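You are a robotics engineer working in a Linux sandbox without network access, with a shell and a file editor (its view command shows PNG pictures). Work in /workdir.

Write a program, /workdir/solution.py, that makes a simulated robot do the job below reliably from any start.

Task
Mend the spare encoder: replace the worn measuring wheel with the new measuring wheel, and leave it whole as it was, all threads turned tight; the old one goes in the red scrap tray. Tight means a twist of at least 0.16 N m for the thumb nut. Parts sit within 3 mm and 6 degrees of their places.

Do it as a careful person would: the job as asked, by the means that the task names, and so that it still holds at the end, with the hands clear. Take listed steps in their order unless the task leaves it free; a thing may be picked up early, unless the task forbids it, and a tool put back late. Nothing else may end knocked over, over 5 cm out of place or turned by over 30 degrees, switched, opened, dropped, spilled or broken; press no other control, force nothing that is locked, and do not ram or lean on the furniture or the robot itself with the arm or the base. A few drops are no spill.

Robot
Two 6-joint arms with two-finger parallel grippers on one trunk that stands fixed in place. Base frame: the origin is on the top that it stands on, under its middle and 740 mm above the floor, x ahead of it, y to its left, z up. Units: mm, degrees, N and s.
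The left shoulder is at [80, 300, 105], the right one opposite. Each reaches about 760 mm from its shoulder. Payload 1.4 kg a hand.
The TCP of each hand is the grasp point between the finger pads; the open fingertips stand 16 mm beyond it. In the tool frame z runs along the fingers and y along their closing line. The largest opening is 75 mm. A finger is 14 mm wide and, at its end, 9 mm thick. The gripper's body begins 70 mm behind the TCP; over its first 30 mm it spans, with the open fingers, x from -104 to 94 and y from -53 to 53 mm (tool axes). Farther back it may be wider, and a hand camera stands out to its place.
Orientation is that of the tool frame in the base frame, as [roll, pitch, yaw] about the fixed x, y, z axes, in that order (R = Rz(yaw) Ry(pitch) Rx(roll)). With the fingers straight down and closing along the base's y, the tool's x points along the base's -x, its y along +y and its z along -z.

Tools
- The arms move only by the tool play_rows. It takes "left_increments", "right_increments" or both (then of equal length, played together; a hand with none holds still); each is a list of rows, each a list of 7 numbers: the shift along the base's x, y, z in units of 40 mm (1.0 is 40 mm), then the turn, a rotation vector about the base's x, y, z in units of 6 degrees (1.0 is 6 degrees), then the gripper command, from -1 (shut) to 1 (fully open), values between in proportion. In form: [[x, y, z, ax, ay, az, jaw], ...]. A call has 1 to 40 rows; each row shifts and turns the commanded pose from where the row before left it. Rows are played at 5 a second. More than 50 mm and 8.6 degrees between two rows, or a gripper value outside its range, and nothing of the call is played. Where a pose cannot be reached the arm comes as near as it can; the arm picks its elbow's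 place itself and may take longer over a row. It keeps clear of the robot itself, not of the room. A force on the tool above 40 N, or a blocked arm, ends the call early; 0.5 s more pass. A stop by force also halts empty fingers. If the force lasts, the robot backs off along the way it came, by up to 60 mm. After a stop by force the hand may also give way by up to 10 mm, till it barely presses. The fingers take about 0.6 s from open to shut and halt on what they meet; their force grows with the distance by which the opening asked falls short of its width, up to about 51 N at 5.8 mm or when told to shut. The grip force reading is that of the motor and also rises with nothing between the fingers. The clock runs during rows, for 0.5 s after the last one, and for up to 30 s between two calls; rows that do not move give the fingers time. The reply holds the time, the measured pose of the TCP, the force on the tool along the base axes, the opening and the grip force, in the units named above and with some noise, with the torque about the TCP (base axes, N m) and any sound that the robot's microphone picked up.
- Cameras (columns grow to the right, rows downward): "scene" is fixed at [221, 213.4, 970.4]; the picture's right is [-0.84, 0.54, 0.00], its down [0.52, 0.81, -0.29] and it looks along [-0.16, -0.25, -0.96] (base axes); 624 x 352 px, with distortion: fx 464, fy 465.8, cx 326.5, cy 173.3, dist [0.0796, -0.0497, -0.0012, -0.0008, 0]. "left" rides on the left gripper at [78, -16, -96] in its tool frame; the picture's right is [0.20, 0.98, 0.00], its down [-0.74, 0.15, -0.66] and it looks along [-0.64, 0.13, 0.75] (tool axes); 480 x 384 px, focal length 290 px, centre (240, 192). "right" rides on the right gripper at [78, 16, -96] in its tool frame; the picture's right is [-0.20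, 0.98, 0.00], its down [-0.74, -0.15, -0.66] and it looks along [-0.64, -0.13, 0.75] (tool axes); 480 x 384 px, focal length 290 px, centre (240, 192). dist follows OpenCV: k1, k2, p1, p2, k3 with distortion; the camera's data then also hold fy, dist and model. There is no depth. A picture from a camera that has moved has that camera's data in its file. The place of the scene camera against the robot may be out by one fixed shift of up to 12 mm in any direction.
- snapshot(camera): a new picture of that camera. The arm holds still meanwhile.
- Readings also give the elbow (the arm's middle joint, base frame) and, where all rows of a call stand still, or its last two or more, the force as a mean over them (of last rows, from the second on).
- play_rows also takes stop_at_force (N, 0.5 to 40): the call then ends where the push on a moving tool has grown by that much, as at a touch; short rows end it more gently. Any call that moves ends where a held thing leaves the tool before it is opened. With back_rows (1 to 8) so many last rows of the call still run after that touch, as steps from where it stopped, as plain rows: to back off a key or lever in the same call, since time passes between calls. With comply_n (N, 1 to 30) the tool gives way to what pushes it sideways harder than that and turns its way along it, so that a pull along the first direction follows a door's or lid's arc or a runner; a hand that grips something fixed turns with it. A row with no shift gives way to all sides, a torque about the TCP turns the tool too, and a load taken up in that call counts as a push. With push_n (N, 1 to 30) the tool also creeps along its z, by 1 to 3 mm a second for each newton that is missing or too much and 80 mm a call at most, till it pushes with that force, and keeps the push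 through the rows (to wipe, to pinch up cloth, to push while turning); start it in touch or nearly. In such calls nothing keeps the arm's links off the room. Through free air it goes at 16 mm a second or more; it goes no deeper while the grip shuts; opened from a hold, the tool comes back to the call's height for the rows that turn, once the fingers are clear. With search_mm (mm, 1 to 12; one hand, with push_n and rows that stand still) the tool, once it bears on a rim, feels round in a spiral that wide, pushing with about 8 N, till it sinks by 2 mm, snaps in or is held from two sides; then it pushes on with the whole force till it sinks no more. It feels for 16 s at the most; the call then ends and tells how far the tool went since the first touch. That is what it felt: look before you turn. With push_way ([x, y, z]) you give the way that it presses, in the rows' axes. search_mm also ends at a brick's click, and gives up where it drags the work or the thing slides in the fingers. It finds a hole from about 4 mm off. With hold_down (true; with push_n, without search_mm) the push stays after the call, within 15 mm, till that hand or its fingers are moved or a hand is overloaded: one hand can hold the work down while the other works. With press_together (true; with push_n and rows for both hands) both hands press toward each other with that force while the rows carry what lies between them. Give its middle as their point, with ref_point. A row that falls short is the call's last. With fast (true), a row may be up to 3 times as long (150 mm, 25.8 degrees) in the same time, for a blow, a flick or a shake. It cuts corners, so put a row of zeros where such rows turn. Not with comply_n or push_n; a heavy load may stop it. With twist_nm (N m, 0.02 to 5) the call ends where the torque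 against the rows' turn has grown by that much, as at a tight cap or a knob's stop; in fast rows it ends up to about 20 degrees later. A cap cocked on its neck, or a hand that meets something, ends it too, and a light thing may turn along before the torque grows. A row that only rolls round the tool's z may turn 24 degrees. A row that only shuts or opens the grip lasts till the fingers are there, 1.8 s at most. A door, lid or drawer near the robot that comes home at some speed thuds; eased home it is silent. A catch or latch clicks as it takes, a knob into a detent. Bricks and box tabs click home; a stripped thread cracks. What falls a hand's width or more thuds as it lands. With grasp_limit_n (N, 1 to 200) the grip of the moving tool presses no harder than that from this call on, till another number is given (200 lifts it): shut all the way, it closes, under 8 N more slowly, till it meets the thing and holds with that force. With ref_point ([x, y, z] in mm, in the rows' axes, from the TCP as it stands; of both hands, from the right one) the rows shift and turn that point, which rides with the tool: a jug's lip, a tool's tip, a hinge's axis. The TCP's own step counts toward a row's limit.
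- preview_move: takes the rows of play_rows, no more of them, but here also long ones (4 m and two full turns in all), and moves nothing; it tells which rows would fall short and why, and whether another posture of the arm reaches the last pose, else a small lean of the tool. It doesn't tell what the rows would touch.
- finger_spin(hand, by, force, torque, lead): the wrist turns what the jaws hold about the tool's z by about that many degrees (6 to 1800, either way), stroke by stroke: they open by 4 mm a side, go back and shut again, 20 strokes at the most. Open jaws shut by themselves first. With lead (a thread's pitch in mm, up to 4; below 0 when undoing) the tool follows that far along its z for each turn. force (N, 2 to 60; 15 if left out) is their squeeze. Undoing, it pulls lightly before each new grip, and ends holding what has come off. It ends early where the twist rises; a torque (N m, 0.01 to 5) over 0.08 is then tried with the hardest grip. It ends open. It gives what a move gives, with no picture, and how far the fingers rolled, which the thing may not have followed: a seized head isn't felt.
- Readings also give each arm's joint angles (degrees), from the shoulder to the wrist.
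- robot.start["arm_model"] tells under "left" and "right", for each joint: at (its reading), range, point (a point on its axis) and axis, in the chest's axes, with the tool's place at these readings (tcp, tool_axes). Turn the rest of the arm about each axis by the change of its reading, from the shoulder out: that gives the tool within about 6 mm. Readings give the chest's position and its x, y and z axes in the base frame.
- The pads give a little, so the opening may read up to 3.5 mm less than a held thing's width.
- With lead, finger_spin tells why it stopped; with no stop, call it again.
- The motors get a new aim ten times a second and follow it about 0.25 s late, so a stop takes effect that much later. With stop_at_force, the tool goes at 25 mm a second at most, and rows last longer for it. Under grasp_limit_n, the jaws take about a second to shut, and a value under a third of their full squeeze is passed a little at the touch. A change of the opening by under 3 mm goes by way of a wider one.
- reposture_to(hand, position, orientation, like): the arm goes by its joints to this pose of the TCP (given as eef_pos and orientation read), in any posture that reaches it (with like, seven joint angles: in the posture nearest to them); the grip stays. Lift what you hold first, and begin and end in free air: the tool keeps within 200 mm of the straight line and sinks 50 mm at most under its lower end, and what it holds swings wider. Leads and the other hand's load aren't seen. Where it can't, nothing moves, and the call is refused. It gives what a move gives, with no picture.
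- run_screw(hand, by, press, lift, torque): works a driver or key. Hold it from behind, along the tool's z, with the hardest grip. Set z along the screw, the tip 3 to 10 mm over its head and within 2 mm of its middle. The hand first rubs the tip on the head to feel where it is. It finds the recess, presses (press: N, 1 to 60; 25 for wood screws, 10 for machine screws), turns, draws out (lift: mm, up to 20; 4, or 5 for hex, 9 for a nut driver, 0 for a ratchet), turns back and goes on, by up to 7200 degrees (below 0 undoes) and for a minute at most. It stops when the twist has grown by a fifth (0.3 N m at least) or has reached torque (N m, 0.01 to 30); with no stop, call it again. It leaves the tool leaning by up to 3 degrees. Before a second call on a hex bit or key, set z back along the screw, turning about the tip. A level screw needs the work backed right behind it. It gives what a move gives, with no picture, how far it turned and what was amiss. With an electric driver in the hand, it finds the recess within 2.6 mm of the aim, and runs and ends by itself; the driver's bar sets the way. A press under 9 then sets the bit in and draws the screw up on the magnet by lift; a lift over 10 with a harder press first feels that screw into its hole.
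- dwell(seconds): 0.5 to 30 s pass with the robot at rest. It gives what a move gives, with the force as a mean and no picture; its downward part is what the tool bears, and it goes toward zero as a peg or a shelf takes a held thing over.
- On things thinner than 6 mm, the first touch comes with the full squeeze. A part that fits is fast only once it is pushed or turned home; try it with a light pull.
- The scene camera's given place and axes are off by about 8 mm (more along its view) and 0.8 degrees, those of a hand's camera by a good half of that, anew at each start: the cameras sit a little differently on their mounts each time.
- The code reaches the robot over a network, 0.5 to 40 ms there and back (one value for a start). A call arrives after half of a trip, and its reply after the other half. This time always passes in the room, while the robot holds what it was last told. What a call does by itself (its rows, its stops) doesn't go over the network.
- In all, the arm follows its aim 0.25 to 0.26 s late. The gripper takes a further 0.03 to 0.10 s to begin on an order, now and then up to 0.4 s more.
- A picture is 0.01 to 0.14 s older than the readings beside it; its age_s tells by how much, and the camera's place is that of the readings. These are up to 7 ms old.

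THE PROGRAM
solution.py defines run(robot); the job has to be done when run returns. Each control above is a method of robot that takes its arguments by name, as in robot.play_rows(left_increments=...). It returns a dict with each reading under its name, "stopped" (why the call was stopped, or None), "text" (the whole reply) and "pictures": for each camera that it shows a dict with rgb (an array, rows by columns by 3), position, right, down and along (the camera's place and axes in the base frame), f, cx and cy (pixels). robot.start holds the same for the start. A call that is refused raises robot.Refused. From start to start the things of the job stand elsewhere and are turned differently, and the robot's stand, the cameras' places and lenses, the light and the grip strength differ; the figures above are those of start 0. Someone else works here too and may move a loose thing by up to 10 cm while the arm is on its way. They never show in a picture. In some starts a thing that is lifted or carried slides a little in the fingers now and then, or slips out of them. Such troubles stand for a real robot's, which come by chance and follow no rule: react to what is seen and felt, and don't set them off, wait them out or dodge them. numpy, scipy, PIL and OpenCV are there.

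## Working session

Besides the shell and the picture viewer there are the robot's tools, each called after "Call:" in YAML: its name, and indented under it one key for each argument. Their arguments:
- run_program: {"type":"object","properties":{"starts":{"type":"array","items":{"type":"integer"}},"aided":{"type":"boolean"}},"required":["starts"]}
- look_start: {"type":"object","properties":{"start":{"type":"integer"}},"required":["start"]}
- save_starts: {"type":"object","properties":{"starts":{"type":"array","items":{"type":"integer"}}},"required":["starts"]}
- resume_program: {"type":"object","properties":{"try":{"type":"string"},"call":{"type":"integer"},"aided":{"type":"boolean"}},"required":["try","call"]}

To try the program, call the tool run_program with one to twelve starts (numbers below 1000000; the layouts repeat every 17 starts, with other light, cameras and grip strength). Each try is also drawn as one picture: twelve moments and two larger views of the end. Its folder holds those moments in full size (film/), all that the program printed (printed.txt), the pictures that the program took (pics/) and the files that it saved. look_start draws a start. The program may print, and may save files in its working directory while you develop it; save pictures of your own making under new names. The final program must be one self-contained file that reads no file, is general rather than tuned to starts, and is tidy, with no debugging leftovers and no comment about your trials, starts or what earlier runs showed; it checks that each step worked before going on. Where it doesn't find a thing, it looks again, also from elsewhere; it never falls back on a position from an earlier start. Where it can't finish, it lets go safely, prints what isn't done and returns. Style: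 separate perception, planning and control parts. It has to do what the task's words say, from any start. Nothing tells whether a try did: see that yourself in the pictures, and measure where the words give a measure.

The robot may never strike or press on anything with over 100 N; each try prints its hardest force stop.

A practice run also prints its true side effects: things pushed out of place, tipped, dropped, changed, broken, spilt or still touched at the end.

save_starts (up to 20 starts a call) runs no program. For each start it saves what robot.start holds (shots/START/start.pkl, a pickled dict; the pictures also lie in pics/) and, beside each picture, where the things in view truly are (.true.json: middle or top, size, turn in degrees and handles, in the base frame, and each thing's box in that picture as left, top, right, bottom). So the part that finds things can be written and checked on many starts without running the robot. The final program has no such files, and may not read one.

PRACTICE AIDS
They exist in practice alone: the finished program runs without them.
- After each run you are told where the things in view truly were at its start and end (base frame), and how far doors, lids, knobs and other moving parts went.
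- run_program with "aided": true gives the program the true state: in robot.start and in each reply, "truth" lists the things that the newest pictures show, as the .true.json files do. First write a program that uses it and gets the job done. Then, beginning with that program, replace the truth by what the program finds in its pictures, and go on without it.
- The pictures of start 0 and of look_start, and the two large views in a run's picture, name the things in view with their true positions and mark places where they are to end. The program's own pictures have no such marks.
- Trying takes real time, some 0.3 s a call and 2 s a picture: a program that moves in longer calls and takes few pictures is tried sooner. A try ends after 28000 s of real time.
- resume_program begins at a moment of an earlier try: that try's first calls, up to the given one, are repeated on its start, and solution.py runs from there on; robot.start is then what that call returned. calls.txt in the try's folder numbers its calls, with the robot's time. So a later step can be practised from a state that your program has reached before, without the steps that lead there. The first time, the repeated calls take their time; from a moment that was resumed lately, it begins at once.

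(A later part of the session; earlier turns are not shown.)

```bash
cd /workdir && grep -n "^##" runs/059_start410/trace.txt | awk -F: '{print}' | sed -n '/Dropped new wheel \[115.7/,$p' | cut -c1-170 | head -150
```

```text
529:## Dropped new wheel [115.7  51.    0. ] -> ([104, 130, 12], 180)
533:## fix [-13.6 -13.   -0.1  -3.2  -0.1   1.1] 0.94 77
534:## spindle new wheel [-0.3 -0.2  0.  -1.6  0.4  0. ] 0.18 15
538:## spot new wheel [ 99.9 133.2   0. ] 0.9
540:## hover left [ 99.9 133.2 118.2] heading 0 lean 0 rank 0
543:## spot new wheel [103.6 123.5   0. ] 0.93
545:## hover left [103.6 123.5 118.2] heading 45 lean 0 rank 0
548:## spot new wheel [102.2 126.9   0. ] 0.94
549:## lying new wheel [(49, 179, -77), (49, 179, -77), (48, 179, -64), (48, 179, -113), (47, 179, -68), (45, 177, -12), (29, 125, -65)] [100.9 128.9   3.1] [np.float64(0
550:## lying new wheel [(94, 180, 58), (93, 179, 66), (93, 179, 85), (93, 179, 123), (91, 180, 107), (90, 180, 3), (41, 10, 169)] [ 97.4 128.2   3. ] [np.float64(0.83)]
559:## hover left [ 98.1 129.4  30.9] heading -44 lean 8 rank 7
562:## table new wheel [102.4 128.8  -0.5] 177 14 0.68 32
571:## hover left [103.1 130.   27.4] heading -46 lean 8 rank 7
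576:## table new wheel [101.4 127.4  -1.8] 179 24 0.61 26
580:## miss [ 1.1  0.2  0.6  0.1 -0.2 -0.1] 0.0
615:## hover left [276.8 188.8  33.1] heading 88 lean -35 rank 2
623:## set down [271.6 179.4   0.6] 136
632:## hover left [271.6 179.4 118.2] heading 0 lean 0 rank 0
635:## spot new wheel [270.7 182.    0. ] 0.94
637:## hover left [270.7 182.  118.2] heading -45 lean 0 rank 0
640:## spot new wheel [270.3 180.3   0. ] 0.94
641:## lying new wheel [(36, 175, 97), (34, 176, 90), (34, 177, 117), (26, 176, 46), (21, 174, -6), (21, 173, 41), (21, 127, -13)] [265.6 184.    2.3] [np.float64(0.72)]
642:## lying new wheel [(70, 177, 37), (68, 177, 36), (68, 177, 38), (61, 176, 30), (55, 175, 36), (54, 174, 21), (51, 175, 33)] [268.5 185.6   2. ] [np.float64(0.7)]
644:## hover left [262.5 189.   27.4] heading -2 lean 43 rank 0
647:## table new wheel [264.6 182.5  -6.2] 178 176 0.41 12
648:## spot new wheel None 0.0
649:## Setback: the new wheel is not where it was.
653:## fix [-13.6 -12.6   0.3  -3.3  -0.1   1.2] 0.93 74
654:## spindle new wheel [ 0.7  0.8 -1.1 -0.1 -1.8  0. ] 0.2 16
658:## spot new wheel [282.7 199.3   0. ] 0.91
660:## hover left [282.7 199.3 118.2] heading 0 lean 0 rank 0
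663:## spot new wheel [273.3 162.3   0. ] 0.5
665:## hover left [273.3 162.3 118.2] heading 0 lean 0 rank 0
668:## spot new wheel [289. 190.   0.] 0.45
670:## hover left [289.  190.  118.2] heading 0 lean 0 rank 0
673:## spot new wheel [286.  170.7   0. ] 0.43
675:## hover left [286.  170.7 118.2] heading -45 lean 0 rank 0
678:## spot new wheel [254. 193.   0.] 0.47
679:## lying new wheel [(33, 176, 110), (32, 177, 122), (31, 176, 176), (28, 172, -61), (27, 174, -66), (19, 133, -20), (15, 157, -55)] [266.4 184.    3.4] [np.float64(0.
680:## lying new wheel [(66, 180, 72), (66, 179, 38), (66, 180, -95), (63, 178, -54), (62, 178, -46), (37, 168, 22), (34, 167, 17)] [267.8 185.3   3. ] [np.float64(0.76)]
682:## hover left [261.9 188.7  28.3] heading -2 lean 43 rank 0
685:## table new wheel [266.7 181.3  -6.5] 179 -152 0.41 12
686:## spot new wheel None 0.0
687:## Setback: the new wheel is not where it was.
693:## fix [-13.3 -13.1  -0.2  -3.3  -0.2   1.2] 0.92 82
694:## spindle new wheel [-0.1  0.5  5.1  6.5 -1.   0. ] 0.2 17
698:## spot new wheel [282.7 199.3   0. ] 0.91
700:## hover left [282.7 199.3 118.2] heading 0 lean 0 rank 0
703:## spot new wheel [266. 162.   0.] 0.47
705:## hover left [266.  162.  118.2] heading 0 lean 0 rank 0
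708:## spot new wheel [284. 196.   0.] 0.46
710:## hover left [284.  196.  118.2] heading 0 lean 0 rank 0
713:## spot new wheel [266. 162.   0.] 0.39
715:## hover left [266.  162.  118.2] heading 0 lean 0 rank 0
718:## spot new wheel [284. 196.   0.] 0.46
759:## hover right [265.6 155.7 109.6] heading 0 lean 22 rank 35
762:## spot new wheel [279.5 201.7   0. ] 0.95
860:## lying new wheel [(31, 178, -70), (24, 179, -2), (24, 180, -33), (23, 178, -97), (17, 177, 145), (14, 179, 155), (11, 94, 63)] [273.6 189.8  -1.5] [np.float64(0.52)
862:## hover right [269.3 185.5  24.4] heading -21 lean 38 rank 0
865:## table new wheel [274.8 188.5  -2.5] 178 -54 0.54 32
867:## hover right [270.5 184.1  23.4] heading -21 lean 38 rank 0
874:## table new wheel [275.1 190.7  -3.9] 178 -15 0.56 36
877:## miss [ -0.7  -1.8 -17.3  -1.2   0.4  -0. ] 11.8
880:## Setback: the fingers did not get down to the new wheel.
886:## hover left [275.1 190.7 114.3] heading 0 lean 0 rank 0
889:## spot new wheel [271.7 179.7   0. ] 0.94
891:## hover left [271.7 179.7 118.2] heading -45 lean 0 rank 0
894:## spot new wheel [270.2 180.7   0. ] 0.94
895:## lying new wheel [(37, 178, 78), (36, 179, -36), (33, 178, -67), (26, 172, -46), (26, 172, -33), (24, 172, -12), (24, 171, -46)] [266.9 182.3   2.8] [np.float64(0.7
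896:## lying new wheel [(73, 177, 26), (71, 178, 13), (68, 179, 5), (49, 174, -27), (47, 173, -9), (47, 173, -13), (45, 171, -31)] [268.5 185.6   2.3] [np.float64(0.73)]
898:## hover left [262.6 189.1  27.6] heading -2 lean 43 rank 0
901:## table new wheel [264.2 182.7  -5.7] 177 170 0.42 13
902:## spot new wheel None 0.0
903:## Setback: the new wheel is not where it was.
909:## fix [-13.5 -12.8   0.5  -3.2  -0.2   1.1] 0.94 75
910:## spindle new wheel [-0.4  0.5  2.9 -4.1 -1.9  0. ] 0.2 17
914:## spot new wheel [280.8 198.4   0. ] 0.94
916:## hover left [280.8 198.4 118.2] heading 0 lean 0 rank 0
919:## spot new wheel [285.5 184.5   0. ] 0.38
921:## hover left [285.5 184.5 118.2] heading -45 lean 0 rank 0
924:## spot new wheel [256.  169.3   0. ] 0.44
925:## lying new wheel [(39, 179, 39), (37, 179, -15), (37, 179, -5), (35, 178, -132), (27, 173, -20), (26, 173, -33), (25, 173, 5)] [266.7 182.5   3.4] [np.float64(0.76)
926:## lying new wheel [(72, 177, 13), (70, 178, -5), (69, 177, -4), (66, 178, -31), (46, 167, -30), (45, 169, -21), (42, 171, -10)] [268.7 184.8   2.5] [np.float64(0.69)
928:## hover left [262.8 188.2  27.8] heading -2 lean 43 rank 0
931:## table new wheel [265.9 181.5  -5.7] 178 -130 0.38 9
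932:## spot new wheel None 0.0
933:## Setback: the new wheel is not where it was.
939:## fix [-13.3 -13.    0.1  -3.3  -0.1   1.2] 0.9 78
940:## spindle new wheel [-0.5  0.8 34.6  1.7 -1.6  0. ] 0.19 16
944:## spot new wheel [274.5 202.5   0. ] 0.82
946:## hover left [274.5 202.5 118.2] heading 0 lean 0 rank 0
949:## spot new wheel [275.3 160.7   0. ] 0.41
951:## hover left [275.3 160.7 118.2] heading 0 lean 0 rank 0
954:## spot new wheel [260. 196.   0.] 0.52
956:## hover left [260.  196.  118.2] heading 0 lean 0 rank 0
959:## spot new wheel [271. 200.   0.] 0.47
961:## hover left [271.  200.  118.2] heading -45 lean 0 rank 0
964:## spot new wheel [259. 167.   0.] 0.45
965:## lying new wheel [(41, 180, -178), (41, 179, 124), (41, 179, 118), (41, 179, -140), (40, 180, -79), (40, 179, 156), (25, 173, 0)] [267.3 183.7   2.5] [np.float64(0.
966:## lying new wheel [(78, 179, 78), (77, 179, 70), (76, 179, 77), (76, 179, 82), (76, 179, 71), (76, 179, 74), (61, 178, 33)] [268.2 184.5   2.5] [np.float64(0.73)]
968:## hover left [262.3 188.   27.8] heading -2 lean 43 rank 0
971:## table new wheel [263.9 182.8  -5.3] 177 175 0.42 13
972:## spot new wheel None 0.0
973:## Setback: the new wheel is not where it was.
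979:## fix [-13.8 -13.1   0.   -3.3   0.    1.1] 0.93 75
980:## spindle new wheel [ 0.1  0.6 -2.4  0.2  1.1 -0. ] 0.25 20
984:## spot new wheel [292. 204.   0.] 0.61
986:## hover left [292.  204.  118.2] heading 0 lean 0 rank 0
989:## spot new wheel [252.7 173.3   0. ] 0.55
991:## hover left [252.7 173.3 118.2] heading 0 lean 0 rank 0
994:## spot new wheel [252. 185.   0.] 0.36
996:## hover left [252.  185.  118.2] heading -45 lean 0 rank 0
999:## spot new wheel [252. 180.   0.] 0.41
1000:## lying new wheel [(40, 179, 155), (39, 180, 5), (33, 169, 165), (32, 170, 166), (32, 169, 166), (31, 177, 67), (23, 174, 120)] [266.1 183.6   2.4] [np.float64(0.77
1001:## lying new wheel [(78, 179, 64), (76, 179, 50), (71, 179, 136), (70, 179, 55), (69, 179, 135), (69, 179, 134), (60, 179, 81)] [268.  186.1   2.6] [np.float64(0.75)
1003:## hover left [262.1 189.5  27.9] heading -2 lean 43 rank 0
1006:## table new wheel [264.7 181.6  -6. ] 178 -174 0.4 11
1007:## spot new wheel None 0.0
1008:## Setback: the new wheel is not where it was.
1014:## fix [-13.7 -12.7   0.6  -3.3  -0.2   1.1] 0.96 76
1015:## spindle new wheel [ 0.5  0.7 -1.5 -0.5 -0.6 -0. ] 0.23 18
1019:## spot new wheel [292. 204.   0.] 0.61
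1021:## hover left [292.  204.  118.2] heading 0 lean 0 rank 0
1024:## spot new wheel [266.  161.5   0. ] 0.43
1026:## hover left [266.  161.5 118.2] heading 0 lean 0 rank 0
1029:## spot new wheel None 0.24
1031:## hover left [266.  161.5 118.2] heading -45 lean 0 rank 0
1034:## spot new wheel None 0.28
1035:## lying new wheel [(35, 179, 56), (34, 179, 19), (34, 177, 50), (29, 178, -55), (27, 177, 4), (26, 176, 23), (23, 176, -38)] [266.  184.    4.2] [np.float64(0.71)]
1036:## lying new wheel [(73, 178, 8), (71, 178, -6), (71, 177, 1), (66, 178, -4), (65, 177, -5), (64, 178, 0), (61, 177, -10)] [268.2 186.5   3.1] [np.float64(0.8)]
1038:## hover left [262.3 189.9  28.4] heading -2 lean 43 rank 0
1041:## table new wheel [264.4 182.5  -5.2] 178 180 0.38 9
1042:## spot new wheel None 0.0
1043:## Setback: the new wheel is not where it was.
1049:## fix [-13.  -13.1  -0.2  -3.3  -0.2   1.2] 0.87 75
1050:## spindle new wheel [-0.8 -0.   1.3 -4.5  2.  -0. ] 0.2 16
1054:## spot new wheel [292. 204.   0.] 0.62
1056:## hover left [292.  204.  118.2] heading 0 lean 0 rank 0
1059:## spot new wheel [286. 164.   0.] 0.36
1061:## hover left [286.  164.  118.2] heading 0 lean 0 rank 0
1064:## spot new wheel None 0.26
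1066:## hover left [286.  164.  118.2] heading -45 lean 0 rank 0
1069:## spot new wheel None 0.31
1070:## lying new wheel [(34, 178, -2), (34, 177, 61), (34, 179, 14), (33, 178, 44), (33, 176, 70), (25, 178, -63), (15, 133, -8)] [266.8 182.4   2.5] [np.float64(0.76)]
1071:## lying new wheel [(68, 177, 23), (67, 178, 9), (66, 178, 2), (66, 178, 15), (66, 178, 13), (58, 178, -6), (33, 173, -141)] [268.9 184.5   2. ] [np.float64(0.81)]
1073:## hover left [263.  187.9  27.3] heading -2 lean 43 rank 0
1076:## table new wheel [264.5 182.6  -5.7] 177 174 0.42 13
1077:## spot new wheel None 0.0
1078:## Setback: the new wheel is not where it was.
1084:## fix [-13.3 -12.9   0.4  -3.3  -0.1   1.3] 0.93 76
```

```bash
cd /workdir && cat src/c_models.py; cat dev/frames.py
```

```text
# =====================================================================================
# Perception: the shapes of the fingers, the encoder and its parts
# =====================================================================================

@dataclass(frozen=True)
class Part:
    """A turned part.  Its frame lies in the middle of its underside."""
    name: str
    colour: str
    solids: tuple           # upright cylinders: radius, foot, top
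    rings: tuple            # circles that show sharply from above: radius, height, side, channel, sign
    outline: tuple          # cylinders whose outlines show from any side: radius, foot, top, channel, sign
    hollows: tuple          # dark circles on its ends: radius, height, channel
    tilts: tuple            # at which it can rest on a flat top
    seat: float             # height of its underside on the encoder
    tip_height: float       # of the fingertips above its underside, in the usual grip
    grip_width: float
    grip_lean: float = 0.0  # leaning fingers let the arm reach higher
    tyre: tuple = ()        # a dark band that shows from the side: radius, height, half width
    hex_bore: bool = False
    either_way_up: bool = False

    @property
    def radius(self):
        return max(solid[0] for solid in self.solids)

    @property
    def height(self):
        return self.solids[-1][2]

    @property
    def tipping_angle(self):
        """The tilt from which it still falls back on its underside."""
        return float(np.degrees(np.arctan2(self.solids[0][0], self.height / 2)))

    def width_when(self, place):
        """A part that is more on its side than upright is gripped where it is widest."""
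        return self.grip_width if tilt_of(place) < 45 else 2 * self.radius

    def middle(self, place):
        return carry(place, (0, 0, self.height / 2))

    def lowest(self, place):
        return min(carry(place, cylinder_points(*solid))[:, 2].min() for solid in self.solids)

    def footing(self, place):
        """The spot under its middle on the level that bears it."""
        return np.r_[self.middle(place)[:2], self.lowest(place)]

    def settled(self, found):
        """A measured pose, made exactly level if the part seems to lie on one of its ends."""
        if is_upright(found):
            return pose(place_of(found))
        return self.set_on(self.footing(found), pose(turn=(180, 0, 0))) if tilt_of(found) > 165 else found

    def set_on(self, place, attitude):
        """The pose, turned like this one, in which the part rests on a place."""
        return nudged(attitude, place - self.footing(attitude))


@dataclass(frozen=True)
class Tray:
    name: str = "scrap tray"
    colour: str = "red"
    radius: float = 62.0
    height: float = 28.0
    floor: float = 4.0


TRAY = Tray()
NEW_WHEEL = Part("new wheel", "steel", solids=((31.5, 0.0, 12.0), (12.0, 12.0, 24.0)),
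                 rings=((26.4, 11.9, "all", "light", 1), (30.4, 9.6, "near", "light", -1),
                        (31.4, 4.8, "near", "light", 1)),
                 outline=((29.8, 0.2, 11.8, "light", 0), (11.8, 13.2, 23.7, "light", 0)),
                 hollows=((26.4, 11.9, "light"), (6.3, 24.0, "light"), (6.3, 0.0, "light")), tilts=(0, 90, 180),
                 seat=66.0, tip_height=13.1, grip_width=24.0, grip_lean=8.0, tyre=(29.5, 6.0, 2.4), hex_bore=True)
WORN_WHEEL = replace(NEW_WHEEL, name="worn wheel", colour="dull", rings=NEW_WHEEL.rings[:1], either_way_up=True)
WASHER = Part("washer", "brass", solids=((15.0, 0.0, 10.0),),
              rings=((14.55, 9.2, "far", "gold", -1), (14.55, 0.7, "near", "gold", -1)),
              outline=((14.1, 0.3, 9.7, "gold", -1),), hollows=((4.3, 0.0, "light"), (4.3, 10.0, "light")),
              tilts=(0, 90), seat=90.0, tip_height=1.3, grip_width=29.0, either_way_up=True)
NUT = Part("thumb nut", "black", solids=((10.0, 0.0, 8.0), (16.5, 8.0, 21.0)),
           rings=((15.5, 20.9, "far", "light", 1), (15.9, 8.1, "near", "light", 1)),
           outline=((8.8, 0.2, 6.0, "shade", 1), (15.7, 8.3, 20.8, "shade", 1)), hollows=((4.0, 0.0, "shade"),),
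           tilts=(0, 39, 90, 180), seat=100.0, tip_height=6.0, grip_width=33.5)
BORE_APOTHEM = 6.0

FOOT_PLATE_HALF = (33.0, 100.0)        # of the plate under each arm
FOOT_SOLIDS = ((42.0, 0.0, 150.0),)
TRUNK_SOLIDS = ((42.0, 0.0, 40.0), (34.0, 40.0, 100.0), (22.0, 100.0, 200.0), (22.0, 200.0, 400.0))
PLATE_HALF, PLATE_TOP = (47.6, 59.6), 10.0
PLATE_SCREWS = [(38.1 * i, 50.1 * k) for i in (-1, 1) for k in (-1, 1)]
GLAND_REACH, GLAND_TOP = 50.0, 44.0     # the cable gland points at one of the plate's long sides
ENCODER_SOLIDS = ((37.0, 10.0, 22.0), (29.0, 22.0, 57.0), (10.0, 57.0, 66.0), (7.0, 66.0, 89.0), (4.0, 89.0, 110.0))
SHAFT_TOP, STUD_TOP = 86.0, 110.0      # where a wheel bears whose flats do not match, and one that is off centre
THREAD_START, PITCH = 107.0, 1.25      # where the nut's underside stands once it has taken the thread

# A finger's outline as its camera sees it, in tool axes, y counted outwards from its pad.
FINGER_OUTLINE = np.array([[-57.3, 2.7, -44.7], [-7.6, -0.37, 12.06], [5.2, 0.22, 15.83],
                           [6.7, 2.58, 15.14], [6.75, 7.46, -12.42], [6.9, 20.3, -43.4]])
FINGER_REACH, PAD_MIDDLE = 16.0, 10.0


def designed_mount(side):
    """The hand camera's pose in the tool frame, as designed."""
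    k = 1 if side == "left" else -1
    return pose_from_axes((78.25, -16.2 * k, -96.0), (0.2032 * k, 0.9791, 0.001),
                          (-0.7385, 0.153 * k, -0.6566), (-0.643, 0.1335 * k, 0.7543))


def finger_outlines(opening):
    return [FINGER_OUTLINE * [1, side, 1] + [0, side * opening / 2, 0] for side in (-1, 1)]


def finger_model(opening):
    edges = []
    for side, corners in zip((-1, 1), finger_outlines(opening)):
        outwards = [(0, -side, 0), (0, -side, 0), (0, 0, 1), (0, side, 0), (0, side, 0)]
        edges += [line_edge(corners[k], corners[k + 1], outwards[k], count, "light", 1, 0.3 if k == 2 else 0.15)
                  for k, count in enumerate((14, 5, 3, 7, 10))]
    return lambda eye: edges


def bore_edges():
    corners = direction(np.arange(-30.0, 331, 60)) * BORE_APOTHEM / np.cos(np.pi / 6) + [0, 0, NEW_WHEEL.height]
    return [line_edge(corners[k], corners[k + 1], direction(60.0 * k), 5, "light", 1, 0.2) for k in range(6)]


def unhidden(edges, eye, solids):
    return [edge.only(~behind_cylinders(edge.points, eye, solids)) for edge in edges]


def encoder_solids(stack):
    """The cylinders of the encoder and of the (part, height) pairs on its spindle."""
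    return [*ENCODER_SOLIDS, *((radius, foot + height, top + height)
                               for part, height in stack for radius, foot, top in part.solids)]


def part_model(part, others=()):
    return lambda eye: unhidden([ring_edge(eye, *ring) for ring in part.rings], eye, [*part.solids, *others])


def outline_model(part):
    """A part as it shows from any side."""
    def model(eye):
        edges = [edge for cylinder in part.outline for edge in outline_edges(eye, *cylinder)]
        edges += [ring_edge(eye, radius, height, "all", channel, 1, int(1.5 * radius) + 10)
                  for radius, height, channel in part.hollows
                  if (eye[2] - height) * (1 if height else -1) > 0.25 * length(eye)]
        if part.tyre and abs(eye[2]) < 0.7 * length(eye):
            edges += tyre_edges(eye, *part.tyre)
        return unhidden(edges, eye, part.solids)
    return model


def encoder_model(stack):
    """The encoder with these (part, height) pairs on its spindle."""
    def model(eye):
        edges = [ring_edge(eye, 36.8, 21.9, "far", "blue", 1), ring_edge(eye, 36.5, 10.5, "near", "blue", 1)]
        for axis, sign in ((0, 1), (0, -1), (1, 1), (1, -1)):
            outward, along = np.eye(3)[axis] * sign, np.eye(3)[1 - axis] * PLATE_HALF[1 - axis]
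            middle = outward * PLATE_HALF[axis] + [0, 0, 2.9 if eye[axis] * sign > PLATE_HALF[axis] else 8.4]
            edges.append(line_edge(middle - along, middle + along, outward, 24, "blue", -1, 0.05))
        edges += [ring_edge(eye, 4.75, 12.6, "all", "blue", 1, 8, screw) for screw in PLATE_SCREWS]
        if stack and stack[0][1] < stack[0][0].seat + 3:      # a wheel above its seat may be cocked
            wheel, height = stack[0]
            edges += [ring_edge(eye, radius, level + height, *kind) for radius, level, *kind in wheel.rings[:2]]
        else:
            edges.append(ring_edge(eye, 10.2, 65.5, "near", "light", -1, 32))
        return unhidden(edges, eye, encoder_solids(stack))
    return model


def cover_fingers(picture, mount, opening):
    for corners in finger_outlines(opening):
        root = corners[[0, 5]] + [0, 0, -25]
        picture.cover(carry(inverse(mount), corners[:5]))
        picture.cover(carry(inverse(mount), np.vstack([corners[[0, 4, 5]], root])))
    picture.covered[int(0.83 * picture.size[1]):] = True


def cover_solids(picture, camera, place, solids):
    for solid in solids:
        picture.cover(carry(inverse(camera) @ place, cylinder_points(*solid)))


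def find_mount(picture, side, opening):
    """The hand camera's true pose in the tool frame, from where it sees the open fingers."""
    camera, model = designed_mount(side), finger_model(opening)
    picture.covered[int(0.83 * picture.size[1]):] = True
    fits = []
    for depth in (-10, 0, 10):
        start = swing_onto_edges(picture, camera, model, pose(camera[:3, 2] * depth), 24)
        fits.append(fit_model(picture, camera, model, start, (5, 3, 5, 0.35, 0.35, 0.35), (12, 8, 5, 3, 2, 1.5),
                              np.eye(4), place_of(camera)))
    best = best_of(fits)
    return Fit(inverse(best.pose) @ camera, best.share, best.support)


def best_of(fits):
    return max(fits, key=lambda fit: fit.support)


def find_encoder(picture, camera, expected, stack):
    """Fit the encoder near where it is expected or, failing that, in a ring of places round there."""
    model = encoder_model(stack)

    def near(place, span):
        def fit(start, reaches):
            return fit_model(picture, camera, model, start, (12, 12, 12, 3, 3, 4), reaches, place, place_of(camera))

        coarse = best_of(fit(start, (14, 10, 6, 4, 2.5, 1.5, 1.5))
                         for start in (place, swing_onto_edges(picture, camera, model, place, span)))
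        # The wheel's rings are easily taken for one another, which tilts the fit.
        starts = [place] + [nudged(coarse.pose, turn=tilt * camera[:3, 0]) for tilt in (-2, 2)]
        return best_of([coarse] + [fit(start, (3, 2, 1.5, 1.5)) for start in starts])

    fit = near(expected, 60)
    if fit.share > 0.8:
        return fit
    return best_of([fit] + [near(nudged(expected, 27 * direction(angle)), 30) for angle in np.arange(0.0, 360, 45)])


def find_part(picture, camera, part, expected, doubt, span):
    """Fit a part's rings, starting within span pixels of where it is expected."""
    model = part_model(part)
    starts = [expected, swing_onto_edges(picture, camera, model, expected, span, 1.5)]
    return best_of(fit_model(picture, camera, model, start, (*doubt, 0.01), (6, 4, 3, 2, 1.5), expected)
                   for start in starts)


def find_outline(picture, camera, part, expected, span, turn_doubt=4):
    """Fit a part's outline near where it is expected; the support counts clear edges less the missing ones."""
    model, eye, middle = outline_model(part), place_of(camera), part.middle(expected)
    sight = part.middle(swing_onto_edges(picture, camera, model, expected, span, 2.0)) - eye
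    seen_at = eye + sight * (middle[2] - eye[2]) / sight[2]
    start = nudged(expected, seen_at - middle)
    found = fit_model(picture, camera, model, start, (12, 12, 9, *[turn_doubt] * 3), (8, 5, 3, 2), start, seen_at).pose
    clearness = agreement(picture, camera, model, found, 1.2, 0.3)
    return Fit(found, clearness.sum() / max(len(clearness), 1), (clearness - 0.3).sum())


def find_lying(views, part, place):
    """Pose of a part that lies any way up near a place, or None; the (picture, camera) views are taken in turn."""
    def oddness(found):
        """Parts mostly lie on the flat, in one of their resting attitudes."""
        unsteady = min(abs(tilt_of(found) - tilt) for tilt in part.tilts)
        above = part.lowest(found) - place[2]
        return np.interp(unsteady, (6, 14), (0, 4)) + np.interp(above, (-30, -20, -8, 6, 30), (40, 8, 0, 0, 4))

    turns = [(0, 0, 0), (0, 180, 0)] + [tilt * direction(angle) for tilt in (35, 65, 90, 120, 150)
                                        for angle in np.arange(0.0, 360, 15 if tilt == 90 else 45)]
    guesses = [(0.0, part.set_on(place, pose(turn=turn))) for turn in turns]
    for count, view in enumerate(views):
        span, turn_doubt = (24, 4) if count else (44, 15)
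        fits = [(score, find_outline(*view, part, found, span, turn_doubt)) for score, found in guesses]
        guesses = sorted(((score + fit.support - oddness(fit.pose), fit.pose) for score, fit in fits),
                         key=lambda guess: -guess[0])[:12]
        print("lying", part.name, [(round(s), round(tilt_of(f)), round(bearing(f[:3, 2]))) for s, f in guesses[:7]], part.footing(guesses[0][1]), [round(f.share, 2) for _, f in fits if f.pose is guesses[0][1]])  # DEBUG
        if guesses[0][0] < 7 * (count + 1):
            return None
    found = guesses[0][1]
    same_both_ways = len(part.solids) == 1
    return found @ pose((0, 0, part.height), (180, 0, 0)) if same_both_ways and tilt_of(found) > 90 else found


def find_held(picture, mount, part, hold):
    """A part's pose in the tool frame; it may have slid or swung between the pads.

    Depth and tilt show only faintly, so the former pose is kept as long as it suits the picture.
    """
    model = part_model(part)

    def clearness(place):
        return agreement(picture, mount, model, place, 1.2, 0.3).sum()

    def fit(swing, span):
        expected = nudged(hold, turn=(0, swing, 0), pivot=(0, 0, PAD_MIDDLE))
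        return best_of(fit_model(picture, mount, model, start, (3, 0.7, 2, 1.5, 5, 0.01), (6, 4, 3, 2, 1.5), expected,
                                 (0, 0, PAD_MIDDLE))
                       for start in (expected, swing_onto_edges(picture, mount, model, expected, span, 1.5)))

    best = fit(0, 16)
    if best.share < 0.8:
        best = best_of([best] + [fit(swing, 24) for swing in (-40, -26, -13, 13, 26, 40)])
    return replace(best, pose=hold) if clearness(hold) > 0.75 * clearness(best.pose) else best


def find_on_spindle(picture, camera, encoder, part):
    """The height at which a part sits on the encoder's spindle, straight or cocked, or None."""
    heights = np.arange(part.seat, STUD_TOP + 1, 3.0)
    fit = best_of(fit_model(picture, camera, part_model(part, [(4.0, 0.0, STUD_TOP - height)]), raised(encoder, height),
                            (1, 1, 3, 4, 4, 0.01), (4, 2.5, 1.5)) for height in heights)
    print("spindle", part.name, difference(raised(encoder, part.seat), fit.pose), round(fit.share, 2), fit.support)  # DEBUG
    return max(fit.pose[2, 3], part.seat) if fit.share > 0.55 else None


def find_bore(picture, camera, place):
    """A wheel's pose turned so that its x points at a flat of the bore, and how clearly that shows."""
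    def model(eye):
        return bore_edges()

    def contrast(fit):
        return agreement(picture, camera, model, fit.pose, 0.4, 0.5).sum()

    fits = [fit_model(picture, camera, model, place @ pose(turn=(0, 0, angle)), (0.7, 0.7, 0.7, 0.01, 0.01, 15),
                      (3, 2, 1.5, 1.2)) for angle in (-20, 0, 20)]
    best = max(fits, key=contrast)
    return nudged(place, turn=(0, 0, difference(place, best.pose)[5])), contrast(best)
import sys, pickle, numpy as np, cv2
log = pickle.load(open(f'runs/{sys.argv[1]}/log.pkl', 'rb')); ims = []
for n in map(int, sys.argv[2:]):
    name, k, o = log[n]; im = cv2.resize(np.ascontiguousarray(o['pictures'][k['camera']]['rgb']), (600, 480), interpolation=cv2.INTER_CUBIC)
    cv2.putText(im, str(n), (5, 22), 0, 0.7, (255, 0, 0), 2); ims.append(im)
while len(ims) > 2 and len(ims) % 2: ims.append(ims[0] * 0)
cv2.imwrite('dev/v.png', np.vstack([np.hstack(ims[i:i + 2]) for i in range(0, len(ims), 2)])[:, :, ::-1])
```

```bash
cd /workdir && sed -n 628,690p runs/059_start410/trace.txt | cut -c1-260; grep -n "snapshot\|look" runs/059_start410/trace.txt | sed -n 1,5p | cut -c1-200
```

```text
487 ease_off<set_down<lay_aside<take<grab<persist t585.1 l d[0.  0.  1.5 0.  0.  0. ] p[288.4, 200.9, 35.4] o[175.4, -35.3, -116.7] F[-2.6, -0.3, -2.3] Mz0.04 w62.4 g51.4 
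488 grip<release<set_down<lay_aside<take<grab<persis t586.3 l d[0. 0. 0. 0. 0. 0.] p[288.6, 200.8, 35.8] o[175.6, -35.3, -116.8] F[0.3, -0.1, -2.1] Mz-0.01 w74.8 g0.0 
489 rise<set_down<lay_aside<take<grab<persist t587.6 l d[ 0.  0. 31.  0.  0.  0.] p[287.2, 200.5, 66.5] o[175.2, -35.4, -116.6] F[-0.3, -0.1, -3.0] Mz-0.03 w74.8 g0.1 
490 preview<route<hover<study<reach_for_loose<take_f every row is in reach
## hover left [271.6 179.4 118.2] heading 0 lean 0 rank 0
491 travel<travel<hover<study<reach_for_loose<take_f t591.5 l d[ -1.5  -7.8  38.1  17.2 -21.9 -91.7] p[287.0, 192.4, 105.0] o[-179.8, -4.6, 151.1] F[2.3, -0.7, -2.2] Mz0.03 w74.8 g0.1 
492 look<study<reach_for_loose<take_from_table<take< left new m [280, 190, 12] y-54 t180; clamp [308, 35, 5] y-72 t0; thumb [285, 74, 13] y123 t39; worn  [229, -100, 16] y-104 t0
## spot new wheel [270.7 182.    0. ] 0.94
493 preview<route<hover<study<reach_for_loose<take_f every row is in reach
## hover left [270.7 182.  118.2] heading -45 lean 0 rank 0
494 travel<travel<hover<study<reach_for_loose<take_f t594.5 l d[ -0.9   2.6   0.   -2.2   1.7 -44.5] p[288.9, 193.5, 108.2] o[-177.8, -3.0, 106.4] F[2.5, -1.1, 1.5] Mz0.05 w74.8 g0.1 
495 look<study<reach_for_loose<take_from_table<take< left new m [280, 190, 12] y-54 t180; clamp [308, 35, 5] y-72 t0; thumb [285, 74, 13] y123 t39; worn  [229, -100, 16] y-104 t0
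## spot new wheel [270.3 180.3   0. ] 0.94
## lying new wheel [(36, 175, 97), (34, 176, 90), (34, 177, 117), (26, 176, 46), (21, 174, -6), (21, 173, 41), (21, 127, -13)] [265.6 184.    2.3] [np.float64(0.72)]
## lying new wheel [(70, 177, 37), (68, 177, 36), (68, 177, 38), (61, 176, 30), (55, 175, 36), (54, 174, 21), (51, 175, 33)] [268.5 185.6   2. ] [np.float64(0.7)]
496 preview<route<hover<reach_for_loose<take_from_ta every row is in reach
## hover left [262.5 189.   27.4] heading -2 lean 43 rank 0
497 travel<travel<hover<reach_for_loose<take_from_ta t602.5 l d[ -8.1   7.  -40.8 -26.1 -33.8  43. ] p[280.1, 201.1, 71.2] o[179.5, 38.9, 148.2] F[1.7, -1.5, 0.9] Mz-0.04 w74.8 g0.1 
498 look<sight_on_table<take_from_table<take<grab<pe left new m [280, 190, 12] y-54 t180; clamp [308, 35, 5] y-72 t0; thumb [285, 74, 13] y123 t39; worn  [229, -100, 16] y-104 t0
## table new wheel [264.6 182.5  -6.2] 178 176 0.41 12
## spot new wheel None 0.0
## Setback: the new wheel is not where it was.
499 preview<route<go<visit_encoder<locate<persist every row is in reach
500 travel<travel<go<visit_encoder<locate<persist t606.4 l d[-135.9 -161.7   82.6   19.2   23.4  -30. ] p[141.9, 41.4, 150.4] o[179.2, 8.5, 118.5] F[2.0, -2.9, 1.9] Mz0.01 w74.8 g0.2 
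501 look<sight_encoder<visit_encoder<locate<persist left new m [280, 190, 12] y-54 t180; clamp [308, 35, 5] y-72 t0; thumb [285, 74, 13] y123 t39; worn  [229, -100, 16] y-104 t0
## fix [-13.6 -12.6   0.3  -3.3  -0.1   1.2] 0.93 74
## spindle new wheel [ 0.7  0.8 -1.1 -0.1 -1.8  0. ] 0.2 16
502 preview<route<go_to_rest<wide_views<search<locat every row is in reach
503 travel<travel<go_to_rest<wide_views<search<locat t613.0 l d[170.8 266.2 -17.2   3.   14.1  60.3] p[313.2, 305.4, 134.7] o[179.9, -5.4, 179.2] F[-4.8, -0.7, -3.5] Mz0.05 w74.8 g0.1 
504 scene_view<wide_views<search<locate<persist scene new m [280, 190, 12] y-54 t180; clamp [308, 35, 5] y-72 t0; thumb [285, 74, 13] y123 t39; worn  [229, -100, 16] y-104 t0
## spot new wheel [282.7 199.3   0. ] 0.91
505 preview<route<hover<study<reach_for_loose<take_f every row is in reach
## hover left [282.7 199.3 118.2] heading 0 lean 0 rank 0
506 travel<travel<hover<study<reach_for_loose<take_f t615.2 l d[-14.7 -94.6 -24.9  -0.4  -1.8 -23.6] p[299.4, 211.4, 108.1] o[-180.0, -4.5, 155.9] F[3.7, -1.7, 1.5] Mz0.03 w74.8 g0.1 
507 look<study<reach_for_loose<take_from_table<take< left new m [280, 190, 12] y-54 t180; clamp [308, 35, 5] y-72 t0; thumb [285, 74, 13] y123 t39; worn  [229, -100, 16] y-104 t0
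## spot new wheel [273.3 162.3   0. ] 0.5
508 preview<route<hover<study<reach_for_loose<take_f every row is in reach
## hover left [273.3 162.3 118.2] heading 0 lean 0 rank 0
509 travel<travel<hover<study<reach_for_loose<take_f t617.0 l d[ -9.3 -37.   -0.   -0.1   0.   -8.5] p[288.1, 175.9, 107.6] o[-180.0, -4.0, 147.4] F[-2.1, 1.2, -1.9] Mz0.0 w74.8 g0.1 
510 look<study<reach_for_loose<take_from_table<take< left new m [280, 190, 12] y-54 t180; clamp [308, 35, 5] y-72 t0; thumb [285, 74, 13] y123 t39; worn  [229, -100, 16] y-104 t0
## spot new wheel [289. 190.   0.] 0.45
511 preview<route<hover<study<reach_for_loose<take_f every row is in reach
## hover left [289.  190.  118.2] heading 0 lean 0 rank 0
512 travel<travel<hover<study<reach_for_loose<take_f t618.8 l d[15.7 27.7 -0.   0.   0.   7.1] p[303.4, 201.9, 107.1] o[179.9, -4.2, 154.1] F[-2.9, -0.9, -2.2] Mz0.03 w74.8 g0.1 
513 look<study<reach_for_loose<take_from_table<take< left new m [280, 190, 12] y-54 t180; clamp [308, 35, 5] y-72 t0; thumb [285, 74, 13] y123 t39; worn  [229, -100, 16] y-104 t0
## spot new wheel [286.  170.7   0. ] 0.43
514 preview<route<hover<study<reach_for_loose<take_f every row is in reach
## hover left [286.  170.7 118.2] heading -45 lean 0 rank 0
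515 travel<travel<hover<study<reach_for_loose<take_f t621.8 l d[ -3.  -19.3  -0.   -2.2   1.7 -49. ] p[306.1, 181.7, 108.2] o[-177.9, -3.0, 105.6] F[3.0, -2.2, -0.1] Mz0.05 w74.8 g0.0 
516 look<study<reach_for_loose<take_from_table<take< left new m [280, 190, 12] y-54 t180; clamp [308, 35, 5] y-72 t0; thumb [285, 74, 13] y123 t39; worn  [229, -100, 16] y-104 t0
## spot new wheel [254. 193.   0.] 0.47
## lying new wheel [(33, 176, 110), (32, 177, 122), (31, 176, 176), (28, 172, -61), (27, 174, -66), (19, 133, -20), (15, 157, -55)] [266.4 184.    3.4] [np.float64(0.68)]
## lying new wheel [(66, 180, 72), (66, 179, 38), (66, 180, -95), (63, 178, -54), (62, 178, -46), (37, 168, 22), (34, 167, 17)] [267.8 185.3   3. ] [np.float64(0.76)]
517 preview<route<hover<reach_for_loose<take_from_ta every row is in reach
## hover left [261.9 188.7  28.3] heading -2 lean 43 rank 0
518 travel<travel<hover<reach_for_loose<take_from_ta t629.9 l d[-24.1  18.  -39.9 -26.3 -33.7  43.6] p[280.4, 201.8, 72.9] o[179.4, 39.0, 148.1] F[0.5, -1.6, 3.0] Mz0.0 w74.8 g0.1 
519 look<sight_on_table<take_from_table<take<grab<pe left new m [280, 190, 12] y-54 t180; clamp [308, 35, 5] y-72 t0; thumb [285, 74, 13] y123 t39; worn  [229, -100, 16] y-104 t0
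## table new wheel [266.7 181.3  -6.5] 179 -152 0.41 12
## spot new wheel None 0.0
## Setback: the new wheel is not where it was.
520 preview<route<go_to_rest<persist every row is in reach
521 travel<travel<go_to_rest<persist t633.1 l d[ 35.5 105.2  64.8  18.3  40.5  30.1] p[312.6, 305.3, 135.1] o[-179.5, -5.2, 178.7] F[-3.1, -1.0, -2.8] Mz-0.03 w74.8 g0.0 
522 preview<route<go<visit_encoder<locate<persist every row is in reach
11:5 look<sight_encoder<visit_encoder<reach_for_seate left new m [172, 182, 12] y-63 t0; clamp [130, 30, 95] y-90 t0; thumb [130, 30, 111] y-90 t0; worn  [130, 30, 78] y-90 t0
15:8 look<sight_encoder<visit_encoder<reach_for_seate left new m [172, 182, 12] y-63 t0; clamp [130, 30, 95] y-90 t0; thumb [130, 30, 111] y-90 t0; worn  [130, 30, 78] y-90 t0
20:12 look<sight_encoder<reach_for_seated<unscrew<take left new m [172, 182, 12] y-63 t0; clamp [130, 30, 95] y-90 t0; thumb [130, 30, 111] y-90 t0; worn  [130, 30, 78] y-90 t0
162:131 look<sight_encoder<visit_encoder<reach_for_seate left new m [172, 182, 12] y-63 t0; clamp [130, 30, 95] y-90 t0; thumb [255, 103, 11] y-8 t0; worn  [130, 30, 78] y-90 t0
166:134 look<sight_encoder<reach_for_seated<lift_off<tak left new m [172, 182, 12] y-63 t0; clamp [130, 30, 95] y-90 t0; thumb [255, 103, 11] y-8 t0; worn  [130, 30, 78] y-90 t0
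```

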